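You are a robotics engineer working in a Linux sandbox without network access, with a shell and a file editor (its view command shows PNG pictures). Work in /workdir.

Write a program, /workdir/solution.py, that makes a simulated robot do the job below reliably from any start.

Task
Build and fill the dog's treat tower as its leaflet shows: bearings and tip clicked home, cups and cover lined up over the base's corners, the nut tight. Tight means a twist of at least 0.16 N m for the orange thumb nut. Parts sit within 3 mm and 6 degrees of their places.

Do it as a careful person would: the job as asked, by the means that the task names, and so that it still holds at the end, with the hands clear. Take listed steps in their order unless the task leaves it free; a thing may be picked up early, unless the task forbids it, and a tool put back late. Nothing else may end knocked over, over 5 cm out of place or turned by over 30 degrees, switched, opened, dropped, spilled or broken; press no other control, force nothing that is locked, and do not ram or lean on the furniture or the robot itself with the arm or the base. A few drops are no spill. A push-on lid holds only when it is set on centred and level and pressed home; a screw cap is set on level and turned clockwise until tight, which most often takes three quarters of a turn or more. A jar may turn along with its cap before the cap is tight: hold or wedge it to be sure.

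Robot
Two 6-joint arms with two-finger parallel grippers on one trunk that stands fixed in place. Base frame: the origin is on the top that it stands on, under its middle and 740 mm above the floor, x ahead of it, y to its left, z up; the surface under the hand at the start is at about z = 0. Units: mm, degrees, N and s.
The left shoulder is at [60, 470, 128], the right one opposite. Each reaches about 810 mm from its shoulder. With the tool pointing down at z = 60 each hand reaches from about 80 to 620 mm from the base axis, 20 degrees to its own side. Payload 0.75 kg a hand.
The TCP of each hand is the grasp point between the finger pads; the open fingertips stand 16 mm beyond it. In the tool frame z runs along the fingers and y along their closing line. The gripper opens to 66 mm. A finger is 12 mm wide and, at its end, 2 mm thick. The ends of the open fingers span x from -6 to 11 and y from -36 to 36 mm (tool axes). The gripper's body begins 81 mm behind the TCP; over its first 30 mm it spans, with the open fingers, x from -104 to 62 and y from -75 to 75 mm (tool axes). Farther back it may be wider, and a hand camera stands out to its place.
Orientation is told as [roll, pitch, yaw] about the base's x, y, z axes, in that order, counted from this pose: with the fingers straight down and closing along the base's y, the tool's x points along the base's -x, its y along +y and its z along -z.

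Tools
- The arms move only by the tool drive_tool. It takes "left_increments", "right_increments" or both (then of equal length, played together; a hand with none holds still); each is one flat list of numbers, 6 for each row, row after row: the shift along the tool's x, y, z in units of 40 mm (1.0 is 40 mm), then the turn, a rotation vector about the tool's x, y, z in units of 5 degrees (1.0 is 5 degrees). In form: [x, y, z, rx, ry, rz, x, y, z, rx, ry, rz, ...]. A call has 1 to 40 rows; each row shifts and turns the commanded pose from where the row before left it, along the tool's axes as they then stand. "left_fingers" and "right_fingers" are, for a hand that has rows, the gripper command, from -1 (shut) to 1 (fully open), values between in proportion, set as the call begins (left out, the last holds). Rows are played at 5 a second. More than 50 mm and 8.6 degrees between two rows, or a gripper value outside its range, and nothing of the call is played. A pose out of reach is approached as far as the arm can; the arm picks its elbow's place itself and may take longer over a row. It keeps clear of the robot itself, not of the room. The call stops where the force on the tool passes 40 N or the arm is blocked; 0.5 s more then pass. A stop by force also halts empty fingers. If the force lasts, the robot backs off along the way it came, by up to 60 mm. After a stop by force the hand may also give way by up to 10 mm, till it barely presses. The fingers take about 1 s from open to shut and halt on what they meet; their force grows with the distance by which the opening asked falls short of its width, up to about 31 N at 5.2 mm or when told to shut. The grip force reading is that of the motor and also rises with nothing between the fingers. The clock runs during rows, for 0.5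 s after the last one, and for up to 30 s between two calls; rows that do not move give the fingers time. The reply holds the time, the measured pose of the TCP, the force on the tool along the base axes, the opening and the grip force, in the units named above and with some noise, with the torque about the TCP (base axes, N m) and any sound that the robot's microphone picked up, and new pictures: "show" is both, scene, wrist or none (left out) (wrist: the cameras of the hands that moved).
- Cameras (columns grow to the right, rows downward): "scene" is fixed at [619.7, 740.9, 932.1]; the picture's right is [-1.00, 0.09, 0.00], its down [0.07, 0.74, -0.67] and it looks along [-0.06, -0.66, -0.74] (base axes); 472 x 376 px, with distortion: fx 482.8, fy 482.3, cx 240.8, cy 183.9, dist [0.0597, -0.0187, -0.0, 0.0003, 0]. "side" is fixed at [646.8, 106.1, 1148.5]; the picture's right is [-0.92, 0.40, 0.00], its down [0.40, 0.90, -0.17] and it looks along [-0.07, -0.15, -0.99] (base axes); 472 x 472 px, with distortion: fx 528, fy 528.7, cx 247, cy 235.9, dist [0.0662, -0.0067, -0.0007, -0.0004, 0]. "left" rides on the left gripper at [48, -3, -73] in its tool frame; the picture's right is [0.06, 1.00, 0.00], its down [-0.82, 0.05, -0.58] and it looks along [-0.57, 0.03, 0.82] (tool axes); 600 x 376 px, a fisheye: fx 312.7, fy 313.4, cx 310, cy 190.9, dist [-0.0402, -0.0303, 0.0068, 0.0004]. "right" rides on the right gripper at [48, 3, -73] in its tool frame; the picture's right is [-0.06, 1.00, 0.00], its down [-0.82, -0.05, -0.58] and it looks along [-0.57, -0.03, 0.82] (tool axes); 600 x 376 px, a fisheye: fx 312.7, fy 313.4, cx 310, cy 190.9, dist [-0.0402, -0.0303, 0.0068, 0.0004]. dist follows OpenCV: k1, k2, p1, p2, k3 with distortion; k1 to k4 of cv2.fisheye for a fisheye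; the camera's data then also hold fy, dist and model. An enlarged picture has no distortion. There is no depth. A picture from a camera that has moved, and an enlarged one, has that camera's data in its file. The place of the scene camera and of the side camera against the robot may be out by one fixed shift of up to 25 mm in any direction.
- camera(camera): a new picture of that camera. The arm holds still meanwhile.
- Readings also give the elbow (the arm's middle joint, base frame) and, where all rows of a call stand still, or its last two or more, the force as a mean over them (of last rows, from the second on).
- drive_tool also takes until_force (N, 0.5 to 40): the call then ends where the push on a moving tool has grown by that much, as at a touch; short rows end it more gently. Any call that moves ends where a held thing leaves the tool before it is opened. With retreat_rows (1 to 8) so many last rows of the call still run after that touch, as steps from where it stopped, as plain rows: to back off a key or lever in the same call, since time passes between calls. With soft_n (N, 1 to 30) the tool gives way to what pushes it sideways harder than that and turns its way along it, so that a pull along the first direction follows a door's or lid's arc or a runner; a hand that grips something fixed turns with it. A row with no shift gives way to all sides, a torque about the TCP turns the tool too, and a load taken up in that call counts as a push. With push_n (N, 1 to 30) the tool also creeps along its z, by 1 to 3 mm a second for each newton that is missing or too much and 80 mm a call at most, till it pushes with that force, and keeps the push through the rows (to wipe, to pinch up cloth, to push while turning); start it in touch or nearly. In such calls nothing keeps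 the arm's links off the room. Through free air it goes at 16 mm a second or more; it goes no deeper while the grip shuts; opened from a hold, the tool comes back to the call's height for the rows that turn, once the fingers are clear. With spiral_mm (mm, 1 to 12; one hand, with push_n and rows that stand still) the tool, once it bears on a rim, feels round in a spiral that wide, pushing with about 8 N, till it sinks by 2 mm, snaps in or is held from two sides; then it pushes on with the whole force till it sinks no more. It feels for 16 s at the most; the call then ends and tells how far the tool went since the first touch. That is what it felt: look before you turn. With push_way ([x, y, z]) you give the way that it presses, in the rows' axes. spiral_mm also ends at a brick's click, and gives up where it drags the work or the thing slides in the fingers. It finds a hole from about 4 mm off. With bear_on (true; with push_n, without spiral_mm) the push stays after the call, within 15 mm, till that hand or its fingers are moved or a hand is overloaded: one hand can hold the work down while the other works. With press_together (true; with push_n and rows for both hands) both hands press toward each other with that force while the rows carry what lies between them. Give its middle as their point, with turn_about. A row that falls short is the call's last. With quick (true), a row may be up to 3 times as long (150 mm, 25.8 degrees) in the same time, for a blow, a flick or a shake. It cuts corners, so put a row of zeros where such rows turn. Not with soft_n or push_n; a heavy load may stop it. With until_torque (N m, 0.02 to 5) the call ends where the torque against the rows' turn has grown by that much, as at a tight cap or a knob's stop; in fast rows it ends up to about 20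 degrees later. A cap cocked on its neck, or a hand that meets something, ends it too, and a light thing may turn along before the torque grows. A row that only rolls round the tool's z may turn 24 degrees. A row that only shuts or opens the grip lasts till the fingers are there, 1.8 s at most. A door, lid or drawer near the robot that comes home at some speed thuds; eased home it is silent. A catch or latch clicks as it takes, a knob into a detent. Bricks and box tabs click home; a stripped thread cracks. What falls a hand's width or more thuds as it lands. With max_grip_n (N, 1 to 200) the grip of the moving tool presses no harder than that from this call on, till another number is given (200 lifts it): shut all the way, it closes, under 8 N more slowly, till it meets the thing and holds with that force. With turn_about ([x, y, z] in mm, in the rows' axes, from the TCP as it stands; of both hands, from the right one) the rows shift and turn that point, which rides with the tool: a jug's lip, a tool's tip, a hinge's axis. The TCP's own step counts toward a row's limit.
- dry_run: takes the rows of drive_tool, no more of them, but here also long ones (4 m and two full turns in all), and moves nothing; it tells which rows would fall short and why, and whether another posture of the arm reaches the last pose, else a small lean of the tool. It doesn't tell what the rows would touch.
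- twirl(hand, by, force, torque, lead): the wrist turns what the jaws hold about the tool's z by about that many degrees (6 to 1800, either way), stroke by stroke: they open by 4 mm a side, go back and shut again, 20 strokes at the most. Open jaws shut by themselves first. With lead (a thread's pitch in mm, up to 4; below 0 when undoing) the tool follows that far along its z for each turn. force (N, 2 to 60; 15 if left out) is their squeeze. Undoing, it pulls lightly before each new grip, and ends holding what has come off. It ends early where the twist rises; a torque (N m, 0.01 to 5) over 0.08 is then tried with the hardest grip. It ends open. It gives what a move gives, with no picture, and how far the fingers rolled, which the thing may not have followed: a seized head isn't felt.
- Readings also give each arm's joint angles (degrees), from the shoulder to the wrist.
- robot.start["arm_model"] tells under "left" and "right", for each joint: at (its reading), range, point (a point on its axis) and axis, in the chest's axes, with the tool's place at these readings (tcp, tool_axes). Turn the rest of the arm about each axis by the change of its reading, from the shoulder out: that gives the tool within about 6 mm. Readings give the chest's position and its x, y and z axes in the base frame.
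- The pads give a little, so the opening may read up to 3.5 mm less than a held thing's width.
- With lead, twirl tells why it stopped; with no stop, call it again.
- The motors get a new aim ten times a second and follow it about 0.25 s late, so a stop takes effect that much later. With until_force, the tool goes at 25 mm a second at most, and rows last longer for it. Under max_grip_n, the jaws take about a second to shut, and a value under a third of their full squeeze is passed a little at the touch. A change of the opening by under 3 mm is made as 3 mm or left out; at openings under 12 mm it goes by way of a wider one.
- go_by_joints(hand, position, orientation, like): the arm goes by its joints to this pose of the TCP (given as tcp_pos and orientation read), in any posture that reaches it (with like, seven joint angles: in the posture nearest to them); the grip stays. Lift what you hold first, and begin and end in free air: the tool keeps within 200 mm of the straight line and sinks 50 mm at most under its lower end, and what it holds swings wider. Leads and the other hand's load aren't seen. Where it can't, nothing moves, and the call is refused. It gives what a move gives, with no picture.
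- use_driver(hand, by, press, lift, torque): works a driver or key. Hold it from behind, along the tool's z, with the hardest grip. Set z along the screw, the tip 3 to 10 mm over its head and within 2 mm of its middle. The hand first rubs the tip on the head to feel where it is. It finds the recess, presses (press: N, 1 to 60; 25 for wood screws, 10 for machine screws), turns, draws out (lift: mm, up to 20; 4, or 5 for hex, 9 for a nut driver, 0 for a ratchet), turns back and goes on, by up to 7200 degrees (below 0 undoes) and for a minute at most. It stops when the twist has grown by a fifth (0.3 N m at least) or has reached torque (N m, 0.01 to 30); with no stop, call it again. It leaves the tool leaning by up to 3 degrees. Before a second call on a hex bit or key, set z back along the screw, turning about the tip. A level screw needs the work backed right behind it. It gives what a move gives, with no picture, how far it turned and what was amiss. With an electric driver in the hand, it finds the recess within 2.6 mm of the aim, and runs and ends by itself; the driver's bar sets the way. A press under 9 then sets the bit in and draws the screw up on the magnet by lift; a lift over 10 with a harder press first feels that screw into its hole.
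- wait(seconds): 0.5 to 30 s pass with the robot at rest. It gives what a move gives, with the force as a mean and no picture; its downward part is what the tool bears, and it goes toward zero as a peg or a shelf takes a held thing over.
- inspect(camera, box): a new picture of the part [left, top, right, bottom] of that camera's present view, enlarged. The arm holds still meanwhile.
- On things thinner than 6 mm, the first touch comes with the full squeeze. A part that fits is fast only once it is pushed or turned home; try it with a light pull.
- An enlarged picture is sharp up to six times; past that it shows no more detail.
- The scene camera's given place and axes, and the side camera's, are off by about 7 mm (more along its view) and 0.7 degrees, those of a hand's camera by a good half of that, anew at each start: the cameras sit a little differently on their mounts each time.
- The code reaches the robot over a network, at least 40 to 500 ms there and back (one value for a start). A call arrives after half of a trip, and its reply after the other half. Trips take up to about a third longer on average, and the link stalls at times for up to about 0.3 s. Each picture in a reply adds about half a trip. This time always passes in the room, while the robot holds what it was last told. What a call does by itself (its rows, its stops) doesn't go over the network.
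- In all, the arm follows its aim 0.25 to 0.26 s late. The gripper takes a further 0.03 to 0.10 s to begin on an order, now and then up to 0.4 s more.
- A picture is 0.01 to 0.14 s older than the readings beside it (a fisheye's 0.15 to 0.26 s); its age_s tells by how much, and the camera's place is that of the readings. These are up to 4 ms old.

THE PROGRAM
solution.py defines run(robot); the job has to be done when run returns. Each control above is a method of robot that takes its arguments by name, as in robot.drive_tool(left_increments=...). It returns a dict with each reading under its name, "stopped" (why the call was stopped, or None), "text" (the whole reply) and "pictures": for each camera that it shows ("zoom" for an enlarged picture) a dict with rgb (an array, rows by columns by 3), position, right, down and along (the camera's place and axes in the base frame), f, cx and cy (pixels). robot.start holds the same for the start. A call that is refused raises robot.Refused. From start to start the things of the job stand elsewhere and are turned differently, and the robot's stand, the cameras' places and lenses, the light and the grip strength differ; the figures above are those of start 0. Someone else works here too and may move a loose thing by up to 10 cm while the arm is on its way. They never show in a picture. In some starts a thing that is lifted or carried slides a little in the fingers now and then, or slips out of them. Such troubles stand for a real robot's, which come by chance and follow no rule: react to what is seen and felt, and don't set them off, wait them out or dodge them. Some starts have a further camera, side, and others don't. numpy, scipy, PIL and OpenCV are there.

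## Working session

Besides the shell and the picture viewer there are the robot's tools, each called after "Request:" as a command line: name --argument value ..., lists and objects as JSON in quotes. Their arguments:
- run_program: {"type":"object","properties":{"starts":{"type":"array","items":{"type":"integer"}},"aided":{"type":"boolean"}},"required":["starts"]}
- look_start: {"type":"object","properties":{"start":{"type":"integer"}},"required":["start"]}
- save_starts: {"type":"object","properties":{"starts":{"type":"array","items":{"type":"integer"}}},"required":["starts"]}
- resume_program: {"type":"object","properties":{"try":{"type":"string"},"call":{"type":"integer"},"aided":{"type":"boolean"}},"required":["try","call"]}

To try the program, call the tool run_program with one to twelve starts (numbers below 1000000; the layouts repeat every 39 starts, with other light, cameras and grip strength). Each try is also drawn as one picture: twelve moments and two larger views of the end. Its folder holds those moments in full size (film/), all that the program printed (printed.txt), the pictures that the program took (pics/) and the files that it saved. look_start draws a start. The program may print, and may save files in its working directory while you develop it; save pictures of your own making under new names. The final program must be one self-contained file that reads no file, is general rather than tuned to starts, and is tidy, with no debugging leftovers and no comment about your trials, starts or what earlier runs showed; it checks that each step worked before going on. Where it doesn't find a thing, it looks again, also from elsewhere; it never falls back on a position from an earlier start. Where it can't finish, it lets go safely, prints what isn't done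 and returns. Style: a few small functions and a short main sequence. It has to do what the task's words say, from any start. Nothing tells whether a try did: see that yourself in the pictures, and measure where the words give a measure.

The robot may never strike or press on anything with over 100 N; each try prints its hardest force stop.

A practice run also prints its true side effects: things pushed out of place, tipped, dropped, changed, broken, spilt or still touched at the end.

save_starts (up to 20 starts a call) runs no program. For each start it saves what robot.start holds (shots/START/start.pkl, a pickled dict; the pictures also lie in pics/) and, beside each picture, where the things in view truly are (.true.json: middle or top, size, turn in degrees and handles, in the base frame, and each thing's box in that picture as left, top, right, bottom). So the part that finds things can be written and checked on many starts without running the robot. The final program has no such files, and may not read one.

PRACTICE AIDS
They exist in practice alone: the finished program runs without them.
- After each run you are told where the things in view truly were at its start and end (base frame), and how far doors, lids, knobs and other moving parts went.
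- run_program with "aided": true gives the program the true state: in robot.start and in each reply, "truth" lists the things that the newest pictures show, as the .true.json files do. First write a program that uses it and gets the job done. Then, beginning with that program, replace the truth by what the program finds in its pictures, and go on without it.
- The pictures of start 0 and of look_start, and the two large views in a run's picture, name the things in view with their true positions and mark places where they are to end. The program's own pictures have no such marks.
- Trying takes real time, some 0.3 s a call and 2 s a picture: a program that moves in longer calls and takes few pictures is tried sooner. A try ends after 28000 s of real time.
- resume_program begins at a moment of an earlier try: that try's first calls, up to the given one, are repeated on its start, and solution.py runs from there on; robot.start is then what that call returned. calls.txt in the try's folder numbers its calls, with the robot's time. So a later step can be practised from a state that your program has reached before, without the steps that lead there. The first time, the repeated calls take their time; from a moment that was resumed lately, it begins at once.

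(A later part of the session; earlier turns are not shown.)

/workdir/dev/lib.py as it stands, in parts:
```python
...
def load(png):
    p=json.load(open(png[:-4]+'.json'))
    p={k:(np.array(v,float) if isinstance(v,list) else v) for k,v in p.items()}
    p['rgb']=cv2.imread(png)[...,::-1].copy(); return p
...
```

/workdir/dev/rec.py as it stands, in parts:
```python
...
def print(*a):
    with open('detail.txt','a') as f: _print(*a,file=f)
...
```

```bash
cd /workdir && cat src/b_see.py src/c_parts.py; cat dev/final.py; ls runs | tail -20
```

```text
# ---------------------------------------------------------------- pictures

FIXED = (0, 0, 0, 0, 0, 0)


class Pose:
    """An estimated frame with the doubt (mm and degrees, about the base's axes) that a fit may spend on it.

    sway tells how it moves with the 30 errors of the two arms, for a pose that rides on one."""

    def __init__(self, T, doubt=FIXED, sway=np.zeros((6, 30))):
        self.T, self.doubt, self.sway = T, doubt, sway


def camera_frame(picture):
    return frame(picture["position"], squared([picture["right"], picture["down"], picture["along"]]))


class View:
    """A picture with the pose of its camera."""

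    def __init__(self, picture, pose):
        self.picture, self.pose = picture, pose
        self.focal = np.array([picture["f"], picture.get("fy", picture["f"])])
        self.centre = np.array([picture["cx"], picture["cy"]])
        self.model, self.dist = picture.get("model"), picture.get("dist")
        self.rgb = cv2.GaussianBlur(picture["rgb"].astype(np.float32), (0, 0), 0.8)
        self.size = np.array(self.rgb.shape[1::-1])
        self.maps = {}

    @property
    def T(self):
        return self.pose.T

    def project(self, points):
        d = apply(inv(self.T), points)
        if self.model == "fisheye":
            r = np.maximum(norm(d[..., :2], axis=-1, keepdims=True), 1e-9)
            angle = np.minimum(np.arctan2(r, d[..., 2:]), 1.35)
            flat = d[..., :2] / r * angle * np.polyval([*self.dist[::-1], 1], angle ** 2)
        else:
            flat = d[..., :2] / np.maximum(d[..., 2:], 1.0)
            if self.model:
                flat = flat * np.polyval([self.dist[1], self.dist[0], 1], np.minimum((flat ** 2).sum(-1), 1))[..., None]
        return flat * self.focal + self.centre

    def scale(self, point):
        """Pixels to the millimetre at a point."""
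        return self.focal[0] / norm(point - self.T[:3, 3])

    def holds(self, pixels, margin=2):
        return ((pixels >= margin) & (pixels < self.size - 1 - margin)).all(-1)

    def likeness(self, colour):
        """How much each pixel looks like a colour, 0 to 1."""
        if colour not in self.maps:
            self.maps[colour] = likeness(self.rgb, colour)
        return self.maps[colour]


# hue and its leeway (degrees), then the saturation and the brightness as (none, full, full, none)
COLOURS = {
    "teal": (168, 28, (0.10, 0.22, 1, 2), (0, 0.05, 1, 2)),
    "yellow": (46, 12, (0.50, 0.66, 1, 2), (0.05, 0.15, 1, 2)),
    "pink": (344, 16, (0.12, 0.28, 0.8, 0.95), (0.05, 0.15, 1, 2)),
    "blue": (220, 22, (0.20, 0.36, 1, 2), (0.03, 0.1, 1, 2)),
    "red": (1, 11, (0.30, 0.48, 1, 2), (0.05, 0.15, 1, 2)),
    "orange": (22, 10, (0.25, 0.45, 1, 2), (0.15, 0.3, 1, 2)),
    "liver": (19, 11, (0.22, 0.36, 0.85, 1), (0, 0.04, 0.7, 0.9)),
    "spinach": (80, 22, (0.20, 0.36, 1, 2), (0, 0.05, 1, 2)),
    "oat": (44, 18, (0.08, 0.18, 0.5, 0.65), (0.1, 0.25, 1, 2)),
    "finger": (0, 400, (-1, 0, 0.45, 0.6), (-1, 0, 0.25, 0.4)),
}


def likeness(rgb, colour):
    hue, leeway, saturation, brightness = COLOURS[colour]
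    h, s, v = cv2.split(cv2.cvtColor(rgb / np.float32(255), cv2.COLOR_RGB2HSV))
    alike = np.clip(2.5 - 2 * np.abs(wrapped(h - hue)) / leeway, 0, 1)
    return (alike * np.interp(s, saturation, (0, 1, 1, 0)) * np.interp(v, brightness, (0, 1, 1, 0))).astype(np.float32)


def sample(image, pixels):
    pixels = pixels.astype(np.float32)
    return cv2.remap(image, pixels[..., 0], pixels[..., 1], cv2.INTER_LINEAR, borderMode=cv2.BORDER_REPLICATE)


# ---------------------------------------------------------------- shapes

def ring(radius, z, centre=(0, 0)):
    angles = np.linspace(0, 2 * np.pi, 48, endpoint=False)
    return np.c_[centre[0] + radius * np.cos(angles), centre[1] + radius * np.sin(angles), np.full(48, z)]


def drum(radius, low, high, bevel=0.0, centre=(0, 0)):
    levels = ((radius - bevel, low), (radius, low + bevel), (radius, high - bevel), (radius - bevel, high))
    return np.vstack([ring(r, z, centre) for r, z in levels])


def block(xs, ys, zs):
    return np.array([(x, y, z) for x in xs for y in ys for z in zs], float)


def thrice(*point_sets):
    return [points @ turn("z", angle).T for points in point_sets for angle in (0, 120, 240)]


class Shape:
    """Convex solids of one colour, and creases: rings with +1 where it is lighter inside, -1 where outside."""

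    def __init__(self, colour, solids, creases=(), hidden=None):
        self.colour, self.solids, self.creases, self.hidden = colour, solids, creases, hidden
        points = np.vstack(solids)
        self.middle = np.array([0, 0, (points[:, 2].min() + points[:, 2].max()) / 2])
        self.radius = norm(points - self.middle, axis=1).max()


def silhouette(view, shape, T, size=None, origin=0):
    mask = np.zeros((view.size if size is None else size)[::-1], np.uint8)
    for solid in shape.solids:
        pixels = np.clip(view.project(apply(T, solid)) - origin, -5000, 5000)
        cv2.fillConvexPoly(mask, cv2.convexHull(np.round(pixels * 16).astype(np.int32)), 1, shift=4)
    return mask


def edge_points(view, shape, T):
    """Points of the shape's edges as this view should show them: places, picture normals, kinds (0: outline)."""
    spacing = max(4.0, shape.radius * view.scale(apply(T, shape.middle)) / 25)
    mask = silhouette(view, shape, T)
    loops = [(solid, 0) for solid in shape.solids] + list(shape.creases)
    places, normals, kinds = [np.zeros((0, 3))], [np.zeros((0, 2))], [np.zeros(0)]
    for points, kind in loops:
        pixels = view.project(apply(T, points))
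        order = cv2.convexHull(pixels.astype(np.float32), returnPoints=False).ravel()
        order = np.r_[order, order[0]]
        sides = np.diff(pixels[order], axis=0)
        run = np.r_[0, np.cumsum(norm(sides, axis=1))]
        stations = np.arange(spacing / 2, min(run[-1], 4000), spacing)
        side = sides[np.searchsorted(run, stations) - 1]
        place = np.stack([np.interp(stations, run, points[order, axis]) for axis in range(3)], -1)
        normal = side[:, ::-1] * (1, -1) / norm(side, axis=1, keepdims=True)
        beyond = view.project(apply(T, place)) + 3 * normal
        keep = view.holds(beyond, 6)
        if shape.hidden:
            keep &= ~shape.hidden(place)
        if kind == 0:
            column, row = np.round(beyond[keep]).astype(int).T
            keep[keep] = mask[row, column] == 0
        places.append(place[keep])
        normals.append(normal[keep])
        kinds.append(np.full(keep.sum(), kind))
    return np.vstack(places), np.vstack(normals), np.concatenate(kinds)


def seek_edges(view, colour, pixels, normals, kinds, reach):
    """For each edge point the offset (pixels) to the likeliest edge within reach, and its strength, 0 to 1."""
    stride = max(1.0, reach / 12)
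    offsets = np.arange(-np.ceil(reach / stride) - 3, np.ceil(reach / stride) + 4) * stride
    spots = pixels[:, None] + offsets[:, None] * normals[:, None]
    along = 1.5 * normals[:, None, ::-1] * (1, -1)
    rgb = sum(sample(view.rgb, spots + k * along) for k in (-1, 0, 1)) / 3
    own, finger = sample(view.likeness(colour), spots), sample(view.likeness("finger"), spots)
    change = (rgb[:, 4:-2] - rgb[:, 2:-4]) / (rgb[:, 3:-3].mean(-1, keepdims=True) + 60)
    inner, outer = own[:, :-6], own[:, 6:]
    contrast = np.clip(1.5 * (inner - outer) + 0.15 * inner, 0, 1)
    outline = norm(change, axis=-1) * contrast * (1 - 0.9 * finger[:, 6:])
    crease = np.maximum(-kinds[:, None] * change.mean(-1), 0) * np.minimum(inner, outer)
    score = np.where(kinds[:, None] == 0, outline, crease) * view.holds(spots[:, 3:-3])
    offsets, rows = offsets[3:-3], np.arange(len(pixels))
    best = np.argmax(score * np.exp(-(offsets / reach) ** 2), axis=1)
    inside = np.clip(best, 1, len(offsets) - 2)
    steep = np.where(kinds[:, None] == 0, norm(change, axis=-1), score)
    before, peak, after = (steep[rows, inside + k] for k in (-1, 0, 1))
    fraction = np.clip(0.5 * (after - before) / np.maximum(2 * peak - before - after, 1e-6), -1, 1)
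    return offsets[best] + fraction * stride, np.clip(score[rows, best] / 0.06, 0, 1) * (best == inside)


def fit(sights, reaches=(4, 2.5, 1.5, 1, 0.7, 0.7)):
    """Moves all doubtful poses until the shapes' edges lie on the pictures' edges, sought within each reach (mm).

    A sight is (view, shape, pose). Returns for each the share of its edge points that found an edge."""
    poses = list({id(p): p for view, _, pose in sights for p in (view.pose, pose)}.values())
    starts = [pose.T for pose in poses]
    doubts = np.concatenate([np.r_[pose.doubt[:3], np.radians(pose.doubt[3:])] for pose in poses])
    doubts = np.c_[np.diag(doubts), np.vstack([pose.sway for pose in poses])]
    x = np.zeros(doubts.shape[1])
    for reach in reaches:
        terms = [edge_terms(sight, poses, reach) for sight in sights]
        miss, slopes, leeway, strength, trust = (np.concatenate(column) for column in zip(*terms))
        slopes, step = slopes @ doubts, 0 * x
        for _ in range(8):
            weight = trust * strength / (1 + ((miss + slopes @ step) / leeway) ** 2) ** 2
            step = -np.linalg.solve(slopes.T * weight @ slopes + np.eye(len(x)), slopes.T * weight @ miss + x)
        x += step
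        for pose, start, change in zip(poses, starts, (doubts @ x).reshape(-1, 6)):
            pose.T = nudged(start, change)
    found = np.split(strength * (np.abs(miss + slopes @ step) < 1.5 * leeway), np.cumsum([len(t[0]) for t in terms])[:-1])
    return [float(share.sum() / max(len(share), 8)) for share in found]


def edge_terms(sight, poses, reach):
    """For each edge point of a sight: its miss in pixels, how the poses change that, and how far to believe it."""
    view, shape, pose = sight
    points, normals, kinds = edge_points(view, shape, pose.T)
    points, scale = apply(pose.T, points), view.scale(apply(pose.T, shape.middle))
    pixels, span = view.project(points), max(2.5, reach * scale)
    offsets, strength = seek_edges(view, shape.colour, pixels, normals, kinds, span) if len(points) else (kinds, kinds)
    gradient = ((view.project(points + 0.1 * np.eye(3)[:, None]) - pixels) * normals).sum(-1).T / 0.1
    slopes = np.zeros((len(points), len(poses), 6))
    for moved, sign in ((pose, 1), (view.pose, -1)):
        slopes[:, poses.index(moved)] += sign * np.c_[gradient, np.cross(points - moved.T[:3, 3], gradient)]
    trust = min(1, 40 / max(1, strength.sum())) / (0.5 + 0.15 * scale) ** 2
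    return -offsets, slopes.reshape(-1, 6 * len(poses)), np.full(len(points), span / 3), strength, np.full(len(points), trust)


def likeliest(views, shape, frames):
    """That one of the frames at which the shape takes in the most of its colour, and little else but fingers."""
    scores = np.zeros(len(frames))
    for view in views:
        own = view.likeness(shape.colour)
        worth = (own - 0.3 * (1 - own) * (1 - view.likeness("finger"))) / view.scale(frames[0][:3, 3]) ** 2
        scores += [worth[silhouette(view, shape, T) > 0].sum() for T in frames]
    return frames[np.argmax(scores)]


def match(view, shape, T, reach):
    """Slides the shape's silhouette over its colour by up to reach mm. Returns the score and the shifted frame."""
    middle = apply(T, shape.middle)
    scale = view.scale(middle)
    corners = view.project(apply(T, np.vstack(shape.solids)))
    rim, slide = int(min(4 * scale, 20)) + 2, int(reach * scale) + 1
    low, high = corners.min(0).astype(int) - rim, corners.max(0).astype(int) + rim
    if (high - low > 3 * view.size).any():
        return 0.0, T
    inside = silhouette(view, shape, T, high - low, low)
    around = cv2.dilate(inside, cv2.getStructuringElement(cv2.MORPH_ELLIPSE, (2 * rim - 1,) * 2)) - inside
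    pattern = (inside / max(1, inside.sum()) - around / max(1, around.sum())).astype(np.float32)
    window = cv2.warpAffine(view.likeness(shape.colour), np.c_[np.eye(2), slide - low], tuple(map(int, high - low + 2 * slide)))
    _, score, _, best = cv2.minMaxLoc(cv2.matchTemplate(window, pattern, cv2.TM_CCORR))
    sight = middle - view.T[:3, 3]
    across = np.linalg.svd(sight[None])[2][1:]
    slopes = view.project(middle + across) - view.project(middle)
    return score, frame(T[:3, 3] + np.linalg.solve(slopes.T, np.array(best) - slide) @ across, T[:3, :3])


# ---------------------------------------------------------------- the parts, each from the middle of its foot

BOARD = 9.0                 # the board's top
CUP = 48.0                  # from the rod to a cup's middle
KNOB = 55.0                 # from the rod to a knob of the cover
ROD = 112.0                 # from the base's foot to the rod's end
BASE_TOP, TIER_PITCH = 12.0, 21.0
SEAT, FLOOR, RIM = 14.0, 4.5, 20.0      # the heights in a tier of its bearing, and of its cups' floors and rims
COVER, NUT, CAP = 75.0, 86.0, 102.0     # the heights of the cover, the nut and the tip when they are home
TIERS, TREATS = ("teal", "yellow", "pink"), ("liver", "spinach", "oat")


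def tier_shape(colour):
    solids = thrice(drum(20.95, 0, 20, 0.5, (-CUP, 0)), block((-30, -10), (-8, 8), (0, 11.7))) + [drum(14.2, 0, 17.6, 0.5)]
    return Shape(colour, solids, [(rim, -1) for rim in thrice(ring(17.8, 20, (-CUP, 0)))])


SHAPES = {
    "base": Shape("blue", [np.vstack(thrice(drum(25.85, 0, BASE_TOP, 0.8, (-47.65, 0))))],
                  hidden=lambda points: (points[:, 2] < 3) & (norm(points[:, :2], axis=1) < 64)),
    "cover": Shape("blue", thrice(drum(20.9, 0, 5.2, 0.5, (-CUP, 0)), drum(6.8, 2, 16.3, 1.5, (-KNOB, 0)),
                                  block((-30, -10), (-8.2, 8.2), (0, 4.6))) + [drum(14.2, 0, 10.5, 0.5)]),
    "bearing": Shape("red", [ring(9.43, 7)]),
    "nut": Shape("orange", [np.vstack([ring(14.9, 3.3), ring(14.9, 12.1), ring(14.57, 13.1)])],
                 [(ring(4, 13.1), -1), (ring(14.57, 13.1), 1)]),
    "tip": Shape("red", [np.vstack([drum(8.93, 0, 14.4, 0.3), ring(5.3, 18.7)])]),
    **{colour: tier_shape(colour) for colour in TIERS},
    **{colour: Shape(colour, [drum(11.1, 0, 13, 0.8)]) for colour in TREATS},
}
LOBED = ("base", "cover") + TIERS
RESTS = {**dict.fromkeys(SHAPES, BOARD), **dict.fromkeys(TREATS, BOARD + 1.5), "bearing": BOARD + 6}   # mat, stands


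def finger_shape(width):
    """The ends of both fingers, in the tool's frame."""
    return Shape("finger", [np.vstack([block((-1.25, 8.5), side * (width / 2 + np.array([0, 1.5])), [16]),
                                       block((-6.75, 15.55), side * (width / 2 + np.array([0, 13.2])), [-16])])
                            for side in (-1, 1)], hidden=lambda points: points[:, 2] < -14)


class Part(Pose):
    def __init__(self, kind, T):
        super().__init__(T)
        self.kind, self.shape, self.score = kind, SHAPES[kind], 0.0
        self.home = None                # its height on the rod when it is right down

    @property
    def middle(self):
        return apply(self.T, self.shape.middle)


# ---------------------------------------------------------------- finding them

GRID = np.stack(np.meshgrid(np.arange(200, 850, 2.0), np.arange(-550, 550, 2.0), indexing="ij"), -1)


def candidates(view, kind, area=((200, 850), (-550, 550)), known=()):
    """Parts of this kind that the view may show on the board, within ranges of x and y and apart from the known ones."""
    shape = SHAPES[kind]
    free = np.ones(view.size[::-1], np.float32)
    for part in known:
        free[cv2.dilate(silhouette(view, part.shape, part.T), np.ones((7, 7))) > 0] = 0
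    pixels = view.project(np.dstack([GRID, np.full(GRID.shape[:2], RESTS[kind] + shape.middle[2])]))
    alike = (sample(view.likeness(shape.colour) * free, pixels) * view.holds(pixels)).astype(np.float32)
    blobs = cv2.GaussianBlur(alike, (0, 0), shape.radius / 4) - cv2.GaussianBlur(alike, (0, 0), shape.radius / 2)
    peaks = (blobs > 0.02) & (blobs == cv2.dilate(blobs, np.ones((int(shape.radius),) * 2)))
    peaks &= ((GRID > np.min(area, axis=1)) & (GRID < np.max(area, axis=1))).all(-1)
    found = []
    for place in GRID[peaks][np.argsort(-blobs[peaks])][:8]:
        part = Part(kind, frame((*place, RESTS[kind])))
        part.score, part.T = best_match(view, kind, part.T, 0.7 * shape.radius, 60)
        if part.score > 0.15 and in_view(view, [part]):
            part.doubt = (3, 3, 0, 0, 0, 5) if kind in LOBED else (3, 3, 3, 0, 0, 0)
            part.score *= fit([(view, shape, part)], (3, 2, 1.5, 1))[0]
            part.doubt = FIXED
            found += [part] * all(norm(part.middle - other.middle) > 5 for other in found)
    return found


def best_match(view, kind, T, reach, swing):
    """The best score and frame for a part near T, at its height, and turned by up to swing degrees."""
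    yaws = np.arange(-swing, swing + 1, 10) if kind in LOBED else [0]
    trials = (match(view, SHAPES[kind], T @ frame(axes=turn("z", yaw)), reach) for yaw in yaws)
    score, best = max(trials, key=lambda trial: trial[0])
    sight = apply(best, SHAPES[kind].middle) - view.T[:3, 3]
    return score, frame(best[:3, 3] + sight * (T[2, 3] - best[2, 3]) / sight[2], best[:3, :3])


def share_out(found, wanted):
    """Takes the candidates that most views agree on, as many of each kind as are wanted and no two in one place."""
    def votes(part):
        return sum(other.score for other in found + [part] if other.kind == part.kind and norm(other.middle - part.middle) < 10)

    parts, wanted = [], list(wanted)
    for part in sorted(found, key=votes, reverse=True):
        apart = all(norm(part.middle - other.middle) > 0.6 * max(part.shape.radius, other.shape.radius, 25) for other in parts)
        if part.score > 0.15 and part.kind in wanted and apart:
            wanted.remove(part.kind)
            parts.append(part)
    return parts


def in_view(view, parts):
    """The sights that a view offers of these parts."""
    return [(view, part.shape, part) for part in parts if view.holds(view.project(part.middle), 5)
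            and view.T[2, 3] - part.middle[2] > 0.25 * norm(view.T[:3, 3] - part.middle)]
import glob,re
s=''.join(open(f).read() for f in sorted(glob.glob('/workdir/src/[a-z]_*.py')))
s=re.sub(r'(?m)^ *DEV\(.*\n','',s); assert 'DEV' not in s
compile(s,'s','exec'); open('/workdir/solution.py','w').write(s); print(len(s.splitlines()),'lines, longest',max(map(len,s.splitlines())))
040_start1028
040_start1029
040_start1030
040_start1031
040_start1032
040_start1033
040_start1034
040_start1035
040_start1038
040_start1051
042_start31
043_start31
044_start1030
044_start2003
044_start2011
044_start2013
044_start2017
044_start2019
044_start2020
044_start2032
```

```bash
cd /workdir && cat dev/rec.py dev/main.py dev/t_lie.py dev/build.py; ls runs/044_start2011 | head -30
```

```text
import pickle,time,os
np.set_printoptions(precision=2,suppress=True,linewidth=170)
_print=print
def print(*a):
    with open('detail.txt','a') as f: _print(*a,file=f)
class Rec:
    """dev: records every call"""
    def __init__(s,robot): s.r=robot; s.start=robot.start; s.Refused=robot.Refused; s.log=[('start',{},robot.start)]; s.first=0; s.notes=[]
    def __getattr__(s,n):
        f=getattr(s.r,n)
        def g(**k):
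            t=time.time(); r=f(**k); WALL[n]=WALL.get(n,0)+time.time()-t; s.log.append((n,k,r))
            if r.get('stopped'): print('STOP call',s.n,r['stopped'][:110]); SUMMARY.append('STOP %d %s'%(s.n,r['stopped'].split(':')[1][:30]))
            for l in r['text'].splitlines():
                if l.startswith('heard') and 'snap' not in l: print('call',s.n,l); SUMMARY.append('%d %s'%(s.n,l))
            return r
        return g
    def save(s): pickle.dump([(n,k,{a:b for a,b in r.items() if a!='pictures' or i==0}) for i,(n,k,r) in enumerate(s.log)],open('log.pkl','wb'))
    @property
    def n(s): return s.first+len(s.log)-1
def checkpoint(B,name):
    class P(pickle.Pickler):
        def persistent_id(s,o):
            if isinstance(o,Rec) or type(o).__name__=='Replay': return ('robot',0)
            if isinstance(o,type) and globals().get(o.__name__) is o and o.__module__==Rec.__module__: return ('cls',o.__name__)
            if isinstance(o,Shape):
                k=[k for k,v in SHAPES.items() if v is o]; return ('shape',k[0])
    with open(f'{name}.pkl','wb') as f: P(f).dump(B)
def restore(path,robot=None):
    class U(pickle.Unpickler):
        def persistent_load(s,p): return robot if p[0]=='robot' else globals()[p[1]] if p[0]=='cls' else SHAPES[p[1]]
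    return U(open(path,'rb')).load()
def mark(B,name):
    B.calls=B.robot.n; checkpoint(B,'state_'+name); print('#',name,'call',B.calls)
def begin(robot,state=None):
    robot=Rec(robot)
    if state:
        B=restore(f'/workdir/runs/{state}.pkl',robot); robot.first=B.calls; B.left.other,B.right.other=B.right,B.left; B.left.clicked=B.right.clicked=False
    else: B=Bench(robot)
    BENCH[:]=[B]; return B
import copy
DEVLOG=[]; WAS=[]; BENCH=[]
SUMMARY=[]; WALL={}; STATE=None; UNTIL=None
def DEV(tag,**k):
    n='d%03d'%(len(DEVLOG)+1)
    if tag in ('SLIP','BIND','missed','found'): SUMMARY.append(tag+' '+' '.join(str(v) for kk,v in k.items() if kk in ('kind','at')))
    if tag=='was': WAS[:]=[k['T']]; return
    if tag=='align': k['was']=WAS[0]
    if tag=='sight':
        print(n,'sight',k['part'].kind,'%.2f'%k['score'],gap(k['was'],k['part'].T)*[1,1,1,57,57,57]); shot(tag,[(k['view'],k['part'].shape,k['part'])])
    elif tag=='align':
        B=k['bench']; print(n,'align',k['part'].kind,np.array(k['scores'][:2]),gap(k['was'],k['part'].T)*[1,1,1,57,57,57],'at',k['part'].T[:3,3]-B.base.T[:3,3],'cams',*[(apply(a.lens.T@inv(a.mount),PINCH)-apply(a.T,PINCH)).round(1) for a in B.arms]); shot(tag,k['sights'])
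    elif tag=='guess':
        g=gap(k['part'].T,k['best'])*[1,1,1,57,57,57]
        if np.abs(g).max()>3: print('guess',k['part'].kind,g)
    elif tag=='cup':
        p=k['part']; B=BENCH[0]; tier=[t for t in B.tower if t.kind in TIERS][-1]; t=Part(tier.kind,tier.T); t.doubt=(0,0,0,0,0,3)
        q=Part(p.kind,p.T); q.doubt=(4,4,0.5,0,0,0); top=Shape(p.kind,[drum(11.1,10,13,0.8)],hidden=lambda p:p[:,2]<11.5)
        for v in k['views']: v.pose.doubt=(1,1,1,.1,.1,.1)
        fit([(v,top,q) for v in k['views']]+[(v,t.shape,t) for v in k['views']],(6,5,4,3,2,1.5,1,0.7))
        print(n,'cup',p.kind,k['scores'],'lies',(q.T-t.T@inv(tier.T)@p.T)[:2,3].round(1),'tier turned %.1f'%(yaw_of(t.T)-yaw_of(tier.T))); shot(tag,[(v,top,q) for v in k['views']])
    elif tag=='release':
        a=k['arm']; T=a.T@a.hold; tier=[t for t in BENCH[0].tower if t.kind in TIERS][-1]; print('release drop %.1f'%(T[2,3]-tier.T[2,3]-FLOOR),'tilt',(T[:2,2]*57).round(0))
    elif tag=='twist': print('twist h %.1f %d %.2f w %.1f'%(k['h'],k['swing'],k['twist'],k['arm'].width),*said(k['arm']))
    elif tag=='pic': DEVLOG.append(tag); cv2.imwrite('d%03d_pic.jpg'%len(DEVLOG),k['view'].picture['rgb'][...,::-1])
    elif tag in ('down','shut') and norm(apply(k['arm'].T,PINCH)-apply(k['goal'],PINCH))<2.5: pass
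    elif 'goal' in k:
        a=k['arm']; print(tag,'off',apply(a.T,PINCH)-apply(k['goal'],PINCH),'w',a.width,'F',a.force,' '.join(said(a)))
    else: print(tag,k)
def shot(tag,sights):
    ims=[]
    for view in {id(s[0]):s[0] for s in sights}.values():
        im=np.ascontiguousarray(view.picture['rgb'][...,::-1])
        for v,shape,pose in sights:
            if v is view:
                P,n,k=edge_points(view,shape,pose.T)
                for u,kk in zip(view.project(apply(pose.T,P)),k): cv2.circle(im,tuple(np.round(u*16).astype(int)),16,(255,0,255) if kk else (0,255,0),-1,cv2.LINE_AA,4)
        ims.append(im)
    H=max(i.shape[0] for i in ims);W=max(i.shape[1] for i in ims)
    ims=[cv2.copyMakeBorder(i,0,H-i.shape[0],0,W-i.shape[1],0) for i in ims]
    if len(ims)>1 and len(ims)%2: ims.append(ims[0]*0)
    DEVLOG.append(tag); cv2.imwrite('d%03d_%s.jpg'%(len(DEVLOG),tag),np.vstack([np.hstack(ims[k:k+2]) for k in range(0,len(ims),2)]))
_move=Arm.move
def _logged(self,*goals,**k):
    q0=self.q.copy(); r=_move(self,*goals,**k)
    if hasattr(self.robot,'notes'): self.robot.notes.append((self.name,q0,self.aim.copy(),self.q.copy(),self.way.copy(),self.force,self.solve(goals[-1],self.q),k))
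    return r
Arm.move=_logged
def said(arm):
    t=arm.reply['text']; return [l for l in t.split('\n') if not l.startswith(('left','right','time_s','chest'))]
def run(robot):
    import traceback
    B=begin(robot,STATE); steps=leaflet()[getattr(B,'stage',0):]; t0=time.time()
    try:
        while steps:
            name,step,*details=steps[0]
            step(B,*details); steps.pop(0)
            B.stage=len(leaflet())-len(steps); mark(B,name.replace(' ','_').replace("tier's_",''))
            if name.startswith('finding'): SUMMARY.append('%d parts, worst %.2f'%(len(B.loose),min(p.score for p in B.loose)))
            if name==UNTIL: break
    except Trouble as trouble:
        print('TROUBLE',trouble); SUMMARY.append('TROUBLE %s in %s'%(trouble,steps[0][0]))
    except Exception:
        SUMMARY.append(traceback.format_exc()[-900:])
    finally:
        try: stand_clear(B)
        finally: B.robot.save(); _print('SUMMARY from %s, %.0f s'%(time.strftime('%H:%M:%S',time.gmtime(t0)),time.time()-t0),{k:round(v) for k,v in WALL.items()},'cpu %.0f:'%time.process_time(),' | '.join(SUMMARY))
exec(open('/workdir/dev/lib.py').read())
def DEV(tag,**k):
    if tag=='align': LAST[:]=[k]
LAST=[]; IM=[]
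for run in sys.argv[1:]:
  for tier,treat in zip(TIERS,TREATS):
    B=replay(run,tier+'_bearing'); add_treats(B,treat); T=[p for p in B.tower if p.kind in TIERS][-1]
    views=[s[0] for s in LAST[0]['sights'][:2]]
    top=Shape(treat,[drum(10.9,10,13,0.8)],hidden=lambda p:p[:,2]<11.5)
    cups=[lifted(T.T@frame(axes=turn('z',c))@frame((CUP,0,0)),FLOOR) for c in (-60,60,180)]
    Q=[Pose(c,(4,4,0.3,0,0,0)) for c in cups]
    for v in views: v.pose.doubt=FIXED
    sc=fit([(v,top,q) for v in views for q in Q],(6,5,4,3,2,1.5,1,0.7))
    print(run,treat,[(q.T-c)[:2,3].round(1).tolist() for q,c in zip(Q,cups)],np.round(sc,1))
    if run==sys.argv[1]: IM+=[overlay(v,[(top,q.T) for q in Q]) for v in views]
sheet(IM[::2]+IM[1::2],3,'/tmp/a_%s.png'%sys.argv[1],0.7)
import sys,glob
# build.py main.py  -> solution.py = src/[a-y]_*.py + main
s=''.join(open(f).read() for f in sorted(glob.glob('/workdir/src/[a-y]_*.py')))+''.join(open(f).read() for f in sys.argv[1:])
open('/workdir/solution.py','w').write(s); compile(s,'s','exec')
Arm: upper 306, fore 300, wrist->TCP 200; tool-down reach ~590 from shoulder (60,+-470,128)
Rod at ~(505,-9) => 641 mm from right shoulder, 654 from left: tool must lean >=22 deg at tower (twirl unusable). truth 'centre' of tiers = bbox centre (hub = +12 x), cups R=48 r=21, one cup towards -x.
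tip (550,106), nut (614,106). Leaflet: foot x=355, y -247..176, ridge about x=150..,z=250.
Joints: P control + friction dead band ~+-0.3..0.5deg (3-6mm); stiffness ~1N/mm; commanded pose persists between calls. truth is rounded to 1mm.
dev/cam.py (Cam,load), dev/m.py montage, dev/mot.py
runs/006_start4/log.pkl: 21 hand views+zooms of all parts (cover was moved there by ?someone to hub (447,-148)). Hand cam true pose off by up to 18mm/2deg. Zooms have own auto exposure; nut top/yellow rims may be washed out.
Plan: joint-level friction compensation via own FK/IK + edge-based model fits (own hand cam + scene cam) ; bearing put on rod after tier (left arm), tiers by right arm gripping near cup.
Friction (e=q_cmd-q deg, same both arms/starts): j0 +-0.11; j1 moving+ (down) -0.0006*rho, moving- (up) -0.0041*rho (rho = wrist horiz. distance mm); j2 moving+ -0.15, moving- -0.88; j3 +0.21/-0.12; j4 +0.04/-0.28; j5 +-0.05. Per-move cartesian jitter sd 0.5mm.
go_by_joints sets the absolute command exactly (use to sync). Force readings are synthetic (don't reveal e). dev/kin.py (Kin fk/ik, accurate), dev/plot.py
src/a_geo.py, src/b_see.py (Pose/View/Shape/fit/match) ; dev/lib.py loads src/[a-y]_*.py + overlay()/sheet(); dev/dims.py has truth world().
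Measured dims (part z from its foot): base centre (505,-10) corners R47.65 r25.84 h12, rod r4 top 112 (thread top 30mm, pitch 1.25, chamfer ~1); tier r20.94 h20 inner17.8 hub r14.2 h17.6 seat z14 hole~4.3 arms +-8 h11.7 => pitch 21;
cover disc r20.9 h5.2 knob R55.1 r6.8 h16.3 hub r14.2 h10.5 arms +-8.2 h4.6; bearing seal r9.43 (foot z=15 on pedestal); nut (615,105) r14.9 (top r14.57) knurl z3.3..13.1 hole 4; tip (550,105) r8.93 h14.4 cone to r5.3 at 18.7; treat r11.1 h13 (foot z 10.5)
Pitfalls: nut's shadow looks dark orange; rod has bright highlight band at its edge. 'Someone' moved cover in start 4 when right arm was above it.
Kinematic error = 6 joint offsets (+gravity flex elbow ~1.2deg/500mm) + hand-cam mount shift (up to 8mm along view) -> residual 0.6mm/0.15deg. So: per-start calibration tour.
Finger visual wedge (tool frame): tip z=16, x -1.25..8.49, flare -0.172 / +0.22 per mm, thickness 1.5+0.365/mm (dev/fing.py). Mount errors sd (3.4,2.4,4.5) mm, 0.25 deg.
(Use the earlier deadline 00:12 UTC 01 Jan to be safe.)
camera/inspect replies carry NO readings. Test on ONE start first (run output ~1k tokens/start). No git: backups in bak/.
calls.txt
d001_sight.jpg
d002_align.jpg
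d003_align.jpg
d004_align.jpg
d005_align.jpg
d006_sight.jpg
d007_align.jpg
d008_align.jpg
d009_align.jpg
d010_sight.jpg
d011_align.jpg
d012_cup.jpg
d013_sight.jpg
d014_align.jpg
d015_cup.jpg
d016_sight.jpg
d017_align.jpg
d018_cup.jpg
d019_align.jpg
d020_sight.jpg
d021_align.jpg
d022_align.jpg
d023_align.jpg
d024_align.jpg
d025_align.jpg
d026_align.jpg
d027_sight.jpg
d028_align.jpg
d029_align.jpg
```

```bash
cd /workdir && ls shots | head -50 | tr '\n' ' '; ls shots/0 shots/0/pics 2>/dev/null; python3 -c "
import json,glob
f=sorted(glob.glob('shots/*/pics/*scene*.true.json'))[0]
d=json.load(open(f)); print(f); print(json.dumps(d)[:2500])"; tail -30 runs/044_start2011/detail.txt; cat runs/044_start2011/printed.txt
```

```text
0 1 10 1030 11 12 13 14 15 16 17 18 19 2 20 2000 2001 2002 2003 2004 2005 2006 2007 2008 2009 2010 2011 2012 2013 2014 2015 2016 2017 2018 21 22 23 24 25 26 27 28 29 3 30 31 32 33 34 35 shots/0:
pics
start.pkl

shots/0/pics:
000_left.json
000_left.png
000_left.true.json
000_right.json
000_right.png
000_right.true.json
000_scene.json
000_scene.png
000_scene.true.json
000_side.json
000_side.png
000_side.true.json
shots/0/pics/000_scene.true.json
{"time_s": 0.0, "things": [{"name": "cup tier", "centre": [601.0, -170.0, 19.0], "size": [125.0, 114.0, 20.0], "yaw": 90.0, "tilt": 0, "foot_top_z": [9.0, 29.0], "box": [200, 141, 243, 179]}, {"name": "liver treat", "centre": [625.0, 195.0, 17.0], "size": [23.0, 23.0, 13.0], "yaw": 90.0, "tilt": 0, "foot_top_z": [11.0, 24.0], "box": [215, 273, 225, 284]}, {"name": "liver treat", "centre": [570.0, 255.0, 17.0], "size": [23.0, 23.0, 13.0], "yaw": 140.0, "tilt": 0, "foot_top_z": [11.0, 24.0], "box": [242, 296, 254, 308]}, {"name": "liver treat", "centre": [515.0, 315.0, 17.0], "size": [23.0, 23.0, 13.0], "yaw": -170.0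, "tilt": 0, "foot_top_z": [11.0, 24.0], "box": [273, 320, 284, 334]}, {"name": "cup tier", "centre": [455.0, -315.0, 19.0], "size": [125.0, 114.0, 20.0], "yaw": 90.0, "tilt": 0, "foot_top_z": [9.0, 29.0], "box": [249, 104, 290, 137]}, {"name": "spinach treat", "centre": [570.0, 195.0, 17.0], "size": [23.0, 23.0, 13.0], "yaw": 115.0, "tilt": 0, "foot_top_z": [11.0, 24.0], "box": [240, 271, 251, 283]}, {"name": "spinach treat", "centre": [515.0, 255.0, 17.0], "size": [23.0, 23.0, 13.0], "yaw": 165.0, "tilt": 0, "foot_top_z": [11.0, 24.0], "box": [269, 294, 280, 306]}, {"name": "spinach treat", "centre": [625.0, 315.0, 17.0], "size": [23.0, 23.0, 13.0], "yaw": -145.0, "tilt": 0, "foot_top_z": [11.0, 24.0], "box": [217, 325, 229, 339]}, {"name": "cup tier", "centre": [601.0, -315.0, 19.0], "size": [125.0, 114.0, 20.0], "yaw": 90.0, "tilt": 0, "foot_top_z": [9.0, 29.0], "box": [198, 107, 239, 141]}, {"name": "oat treat", "centre": [515.0, 195.0, 17.0], "size": [23.0, 23.0, 13.0], "yaw": 140.0, "tilt": 0, "foot_top_z": [11.0, 24.0], "box": [265, 269, 277, 281]}, {"name": "oat treat", "centre": [625.0, 255.0, 17.0], "size": [23.0, 23.0, 13.0], "yaw": -170.0, "tilt": 0, "foot_top_z": [11.0, 24.0], "box": [215, 298, 227, 311]}, {"name": "oat treat", "centre": [570.0, 315.0, 17.0], "size": [23.0, 23.0, 13.0], "yaw": -120.0, "tilt": 0, "foot_top_z": [11.0, 24.0], "box": [245, 323, 257, 336]}, {"name": "treat tower cover", "centre": [455.0, -170.0, 17.0], "size": [125.0, 114.0, 16.0], "yaw": 90.0, "tilt": 0, "foot_top_z": [9.0, 25.0], "box": [254, 141, 298, 175]}, {"name": "skate bearing", "centre": [430.0, 180.0, 19.0], "size": [22.0, 21.0, 7.0], "yaw": 90.0, "tilt": 0, "foot_top_z": [15.0, 22.0], "box": [304, 261, 314, 271]}, {"name": "skate bearing", "centre": [430.0, 240.0, 19.0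], "size": [22.0, 21.0, 7.0], "yaw": 90.0, "tilt": 0, "foot_top_z": [15.0, 2
twist h 88.0 -28 0.13 w 25.8
twist h 88.0 -38 0.10 w 24.0
twist h 88.0 -48 0.06 w 20.7
twist h 87.8 12 0.32 w 27.9
twist h 87.8 2 0.27 w 28.8
twist h 87.8 -8 0.19 w 29.1
twist h 87.8 -18 0.08 w 27.9
twist h 87.8 -28 0.40 w 27.0
twist h 87.8 -38 0.25 w 28.5
twist h 87.8 -48 0.26 w 29.1
twist h 87.5 12 0.39 w 27.6
the nut holds a twist of 0.28 N m
# nut call 922
d078 sight tip 1.00 [-2.08  0.71  4.88  0.    0.    0.  ]
d079 align tip [0.77 0.68] [ 0.86  0.4  -0.77  0.79  1.12 -0.  ] at [  0.19   0.01 118.52] cams [ 1.  -0.2 -1.1] [ 1.5 -0.  -1.3]
peck off [ 0.21 -0.5   2.  ] w 16.8 F [-1.6  1.6  8.2] 
d080 align tip [0.82 0.67] [ 0.02 -0.11  0.09 -0.93 -0.25 -0.  ] at [  0.23  -0.64 107.07] cams [-0.1  0.1 -1. ] [ 1.1  0.3 -1.2]
push10 off [-0.72  0.31  5.28] w 16.8 F [ 1.8 -3.   7.7] 
push15 off [-0.72  0.4   0.88] w 16.8 F [ 5.5 -6.8 10.2] heard: snap
d081 align tip [1.   0.99] [-0.01 -0.07  0.02 -0.02 -0.89  0.  ] at [ -0.01  -0.07 102.02] cams [ 0.7 -0.5 -0.8] [ 0.7  0.5 -1. ]
the tip has clicked home at 102.0 mm
d082 align cover [0.72 0.67] [ 0.07 -0.16  0.15 -0.04  0.05 -0.08] at [ 0.07 -0.16 75.15] cams [ 0.7 -0.2 -0.6] [ 0.7  0.3 -0.8]
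yaws {'yaws': array([-1.15, -2.17, -1.13, -0.09]), 'h': np.float64(75.1)}
d083 align cover [0.56 0.63] [-0.09 -0.25 -0.24 -0.16  0.17 -1.91] at [-0.09 -0.25 74.76] cams [ 0.4 -0.4 -0.7] [ 0.8  0.4 -0.7]
yaws {'yaws': array([-1.08,  0.36,  0.99,  2.08]), 'h': np.float64(74.8)}
d084 align cover [0.68 0.63] [ 0.33  0.   -2.64  0.02 -0.03 -1.65] at [ 0.33  0.   75.36] cams [ 0.1  0.  -0.9] [ 0.6 -0.1 -0.8]
yaws {'yaws': array([-1.09,  0.32,  0.19,  2.34]), 'h': np.float64(75.4)}
d085 align cover [0.62 0.59] [ 0.02 -0.36  0.05 -0.09  0.17  1.25] at [ 0.02 -0.36 75.05] cams [ 0.2 -0.4 -0.8] [ 1.   0.3 -0.5]
yaws {'yaws': array([-1.08,  0.26,  0.17,  1.26]), 'h': np.float64(75.0)}
# tip call 1012
SUMMARY from 04:19:54, 3487 s {'go_by_joints': 69, 'drive_tool': 2382, 'camera': 29, 'inspect': 387} cpu 119: NO SCENE | 18 parts, worst 0.48 | BIND  | BIND 
```

```bash
cd /workdir && grep -n "sight nut" -A 140 runs/044_start2011/detail.txt | cut -c1-170 | head -150
```

```text
157:d066 sight nut 0.72 [-0.69 -0.03  2.46  0.    0.    0.  ]
158-d067 align nut [0.82 0.46] [ 0.06 -1.08  1.85  0.22  0.08 -0.  ] at [  1.05  -1.19 122.29] cams [-0.5 -0.8 -0.9] [-0.2  0.7 -0.9]
159-peck off [ 0.06 -0.35 -1.8 ] w 28.8 F [-0.4  0.6  0.6] 
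160-d068 align nut [0.78 0.47] [-0.04 -0.28 -0.5  -0.18 -0.33 -0.  ] at [  0.1   -0.46 102.39] cams [-0.1 -0.1 -1.3] [-0.5  0.9 -0.8]
161-d069 align nut [0.68 0.49] [-0.08 -0.24 -1.48  0.03  0.    0.  ] at [-0.08 -0.24 93.52] cams [ 0.5 -0.  -0.8] [-0.2  0.9 -1. ]
162-twist h 93.5 -48 0.14 w 27.0
163-twist h 93.3 -48 0.09 w 29.1
164-twist h 93.0 -48 0.14 w 27.0
165-twist h 92.8 -48 0.14 w 29.1
166-d070 align nut [0.8  0.64] [ 0.08  0.17 -2.55 -0.07  0.15  0.  ] at [ 0.08  0.17 92.45] cams [-0.1  1.3 -1. ] [ 0.2  0.7 -0.7]
167-twist h 92.4 -48 0.13 w 27.3
168-twist h 92.2 -48 0.06 w 28.8
169-twist h 92.0 -48 0.09 w 27.3
170-twist h 91.7 -48 0.15 w 28.8
171-d071 align nut [0.64 0.6 ] [-0.04 -0.19 -0.29  0.04  0.08 -0.  ] at [-0.04 -0.19 91.71] cams [-0.7  0.8 -1.5] [-0.3  0.4 -0.9]
172-twist h 91.7 -48 0.13 w 27.0
173-twist h 91.5 -48 0.10 w 29.1
174-twist h 91.2 -48 0.09 w 27.3
175-twist h 91.0 -48 0.10 w 28.8
176-d072 align nut [0.68 0.64] [ 0.08  0.03 -1.32 -0.08  0.16  0.  ] at [ 0.08  0.03 90.68] cams [-0.8  0.7 -1.3] [-0.2  0.2 -0.6]
177-twist h 90.7 -48 0.13 w 27.3
178-twist h 90.4 -48 0.15 w 28.8
179-twist h 90.2 -48 0.11 w 27.3
180-twist h 90.0 -48 0.11 w 28.8
181-d073 align nut [0.69 0.64] [ 0.05 -0.15 -2.2  -0.07  0.11  0.  ] at [ 0.05 -0.15 89.8 ] cams [-0.7  0.7 -1.7] [-0.5  0.1 -0.9]
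182-twist h 89.8 -48 0.15 w 27.0
183-twist h 89.6 -48 0.14 w 28.8
184-twist h 89.3 -48 -0.12 w 27.3
185-twist h 89.1 -48 0.15 w 28.8
186-d074 align nut [0.73 0.63] [ 0.08  0.05 -0.25 -0.04  0.22  0.  ] at [ 0.08  0.05 88.75] cams [-0.3  0.6 -1.1] [-0.3  0.2 -0.7]
187-twist h 88.7 -48 0.06 w 27.0
188-twist h 88.5 -48 0.12 w 29.1
189-twist h 88.3 -48 0.10 w 27.0
190-twist h 88.0 -48 0.15 w 28.8
191-d075 align nut [0.69 0.59] [ 0.01 -0.09 -1.15 -0.09  0.19 -0.  ] at [ 0.01 -0.09 87.85] cams [-0.5  0.6 -1.3] [-0.1  0.2 -0.7]
192-twist h 87.9 -48 0.09 w 27.3
193-twist h 87.6 -48 -0.03 w 28.8
194-twist h 87.4 -48 0.07 w 27.3
195-twist h 87.1 -48 0.11 w 28.8
196-d076 align nut [0.69 0.64] [ 0.03 -0.05 -2.02 -0.06  0.19 -0.  ] at [ 0.03 -0.05 86.98] cams [-0.5  0.5 -1.4] [-0.1  0.1 -0.5]
197-twist h 87.0 12 0.06 w 28.5
198-twist h 87.0 2 0.02 w 28.2
199-twist h 87.0 -8 0.06 w 27.9
200-twist h 87.0 -18 0.04 w 27.9
201-twist h 87.0 -28 0.07 w 27.9
202-twist h 87.0 -38 0.06 w 27.6
203-twist h 87.0 -48 0.10 w 27.3
204-twist h 86.7 12 0.04 w 28.8
205-twist h 86.7 2 0.03 w 28.8
206-twist h 86.7 -8 0.07 w 28.8
207-twist h 86.7 -18 0.09 w 28.8
208-twist h 86.7 -28 0.11 w 28.8
209-twist h 86.7 -38 0.09 w 28.8
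210-twist h 86.7 -48 0.14 w 28.8
211-twist h 86.5 12 0.00 w 28.2
212-twist h 86.5 2 0.00 w 28.2
213-twist h 86.5 -8 0.06 w 28.2
214-twist h 86.5 -18 0.06 w 28.2
215-twist h 86.5 -28 0.05 w 27.9
216-twist h 86.5 -38 0.11 w 27.9
217-twist h 86.5 -48 0.03 w 27.3
218-twist h 86.3 12 0.05 w 28.5
219-twist h 86.3 2 0.02 w 28.8
220-twist h 86.3 -8 0.05 w 28.8
221-twist h 86.3 -18 0.23 w 28.8
222-twist h 86.3 -28 0.30 w 28.8
223-twist h 86.3 -38 0.35 w 29.1
224-twist h 86.3 -48 0.20 w 28.8
225-d077 align nut [0.37 0.45] [-0.57 -1.54 -0.77  3.11 -0.75  0.  ] at [-0.57 -1.54 88.23] cams [-0.4  0.2 -1.9] [-0.2 -0.3 -0.8]
226-twist h 88.2 12 0.30 w 27.9
227-twist h 88.2 2 0.26 w 28.8
228-twist h 88.2 -8 0.08 w 27.6
229-twist h 88.2 -18 0.22 w 26.7
230-twist h 88.2 -28 0.05 w 25.8
231-twist h 88.2 -38 0.04 w 22.5
232-twist h 88.2 -48 0.07 w 20.1
233-twist h 88.0 12 0.34 w 27.9
234-twist h 88.0 2 0.28 w 28.5
235-twist h 88.0 -8 0.11 w 27.9
236-twist h 88.0 -18 0.21 w 26.7
237-twist h 88.0 -28 0.13 w 25.8
238-twist h 88.0 -38 0.10 w 24.0
239-twist h 88.0 -48 0.06 w 20.7
240-twist h 87.8 12 0.32 w 27.9
241-twist h 87.8 2 0.27 w 28.8
242-twist h 87.8 -8 0.19 w 29.1
243-twist h 87.8 -18 0.08 w 27.9
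244-twist h 87.8 -28 0.40 w 27.0
245-twist h 87.8 -38 0.25 w 28.5
246-twist h 87.8 -48 0.26 w 29.1
247-twist h 87.5 12 0.39 w 27.6
248-the nut holds a twist of 0.28 N m
249-# nut call 922
250-d078 sight tip 1.00 [-2.08  0.71  4.88  0.    0.    0.  ]
251-d079 align tip [0.77 0.68] [ 0.86  0.4  -0.77  0.79  1.12 -0.  ] at [  0.19   0.01 118.52] cams [ 1.  -0.2 -1.1] [ 1.5 -0.  -1.3]
252-peck off [ 0.21 -0.5   2.  ] w 16.8 F [-1.6  1.6  8.2] 
253-d080 align tip [0.82 0.67] [ 0.02 -0.11  0.09 -0.93 -0.25 -0.  ] at [  0.23  -0.64 107.07] cams [-0.1  0.1 -1. ] [ 1.1  0.3 -1.2]
254-push10 off [-0.72  0.31  5.28] w 16.8 F [ 1.8 -3.   7.7] 
255-push15 off [-0.72  0.4   0.88] w 16.8 F [ 5.5 -6.8 10.2] heard: snap
256-d081 align tip [1.   0.99] [-0.01 -0.07  0.02 -0.02 -0.89  0.  ] at [ -0.01  -0.07 102.02] cams [ 0.7 -0.5 -0.8] [ 0.7  0.5 -1. ]
257-the tip has clicked home at 102.0 mm
258-d082 align cover [0.72 0.67] [ 0.07 -0.16  0.15 -0.04  0.05 -0.08] at [ 0.07 -0.16 75.15] cams [ 0.7 -0.2 -0.6] [ 0.7  0.3 -0.8]
259-yaws {'yaws': array([-1.15, -2.17, -1.13, -0.09]), 'h': np.float64(75.1)}
260-d083 align cover [0.56 0.63] [-0.09 -0.25 -0.24 -0.16  0.17 -1.91] at [-0.09 -0.25 74.76] cams [ 0.4 -0.4 -0.7] [ 0.8  0.4 -0.7]
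261-yaws {'yaws': array([-1.08,  0.36,  0.99,  2.08]), 'h': np.float64(74.8)}
262-d084 align cover [0.68 0.63] [ 0.33  0.   -2.64  0.02 -0.03 -1.65] at [ 0.33  0.   75.36] cams [ 0.1  0.  -0.9] [ 0.6 -0.1 -0.8]
263-yaws {'yaws': array([-1.09,  0.32,  0.19,  2.34]), 'h': np.float64(75.4)}
264-d085 align cover [0.62 0.59] [ 0.02 -0.36  0.05 -0.09  0.17  1.25] at [ 0.02 -0.36 75.05] cams [ 0.2 -0.4 -0.8] [ 1.   0.3 -0.5]
265-yaws {'yaws': array([-1.08,  0.26,  0.17,  1.26]), 'h': np.float64(75.0)}
266-# tip call 1012
```

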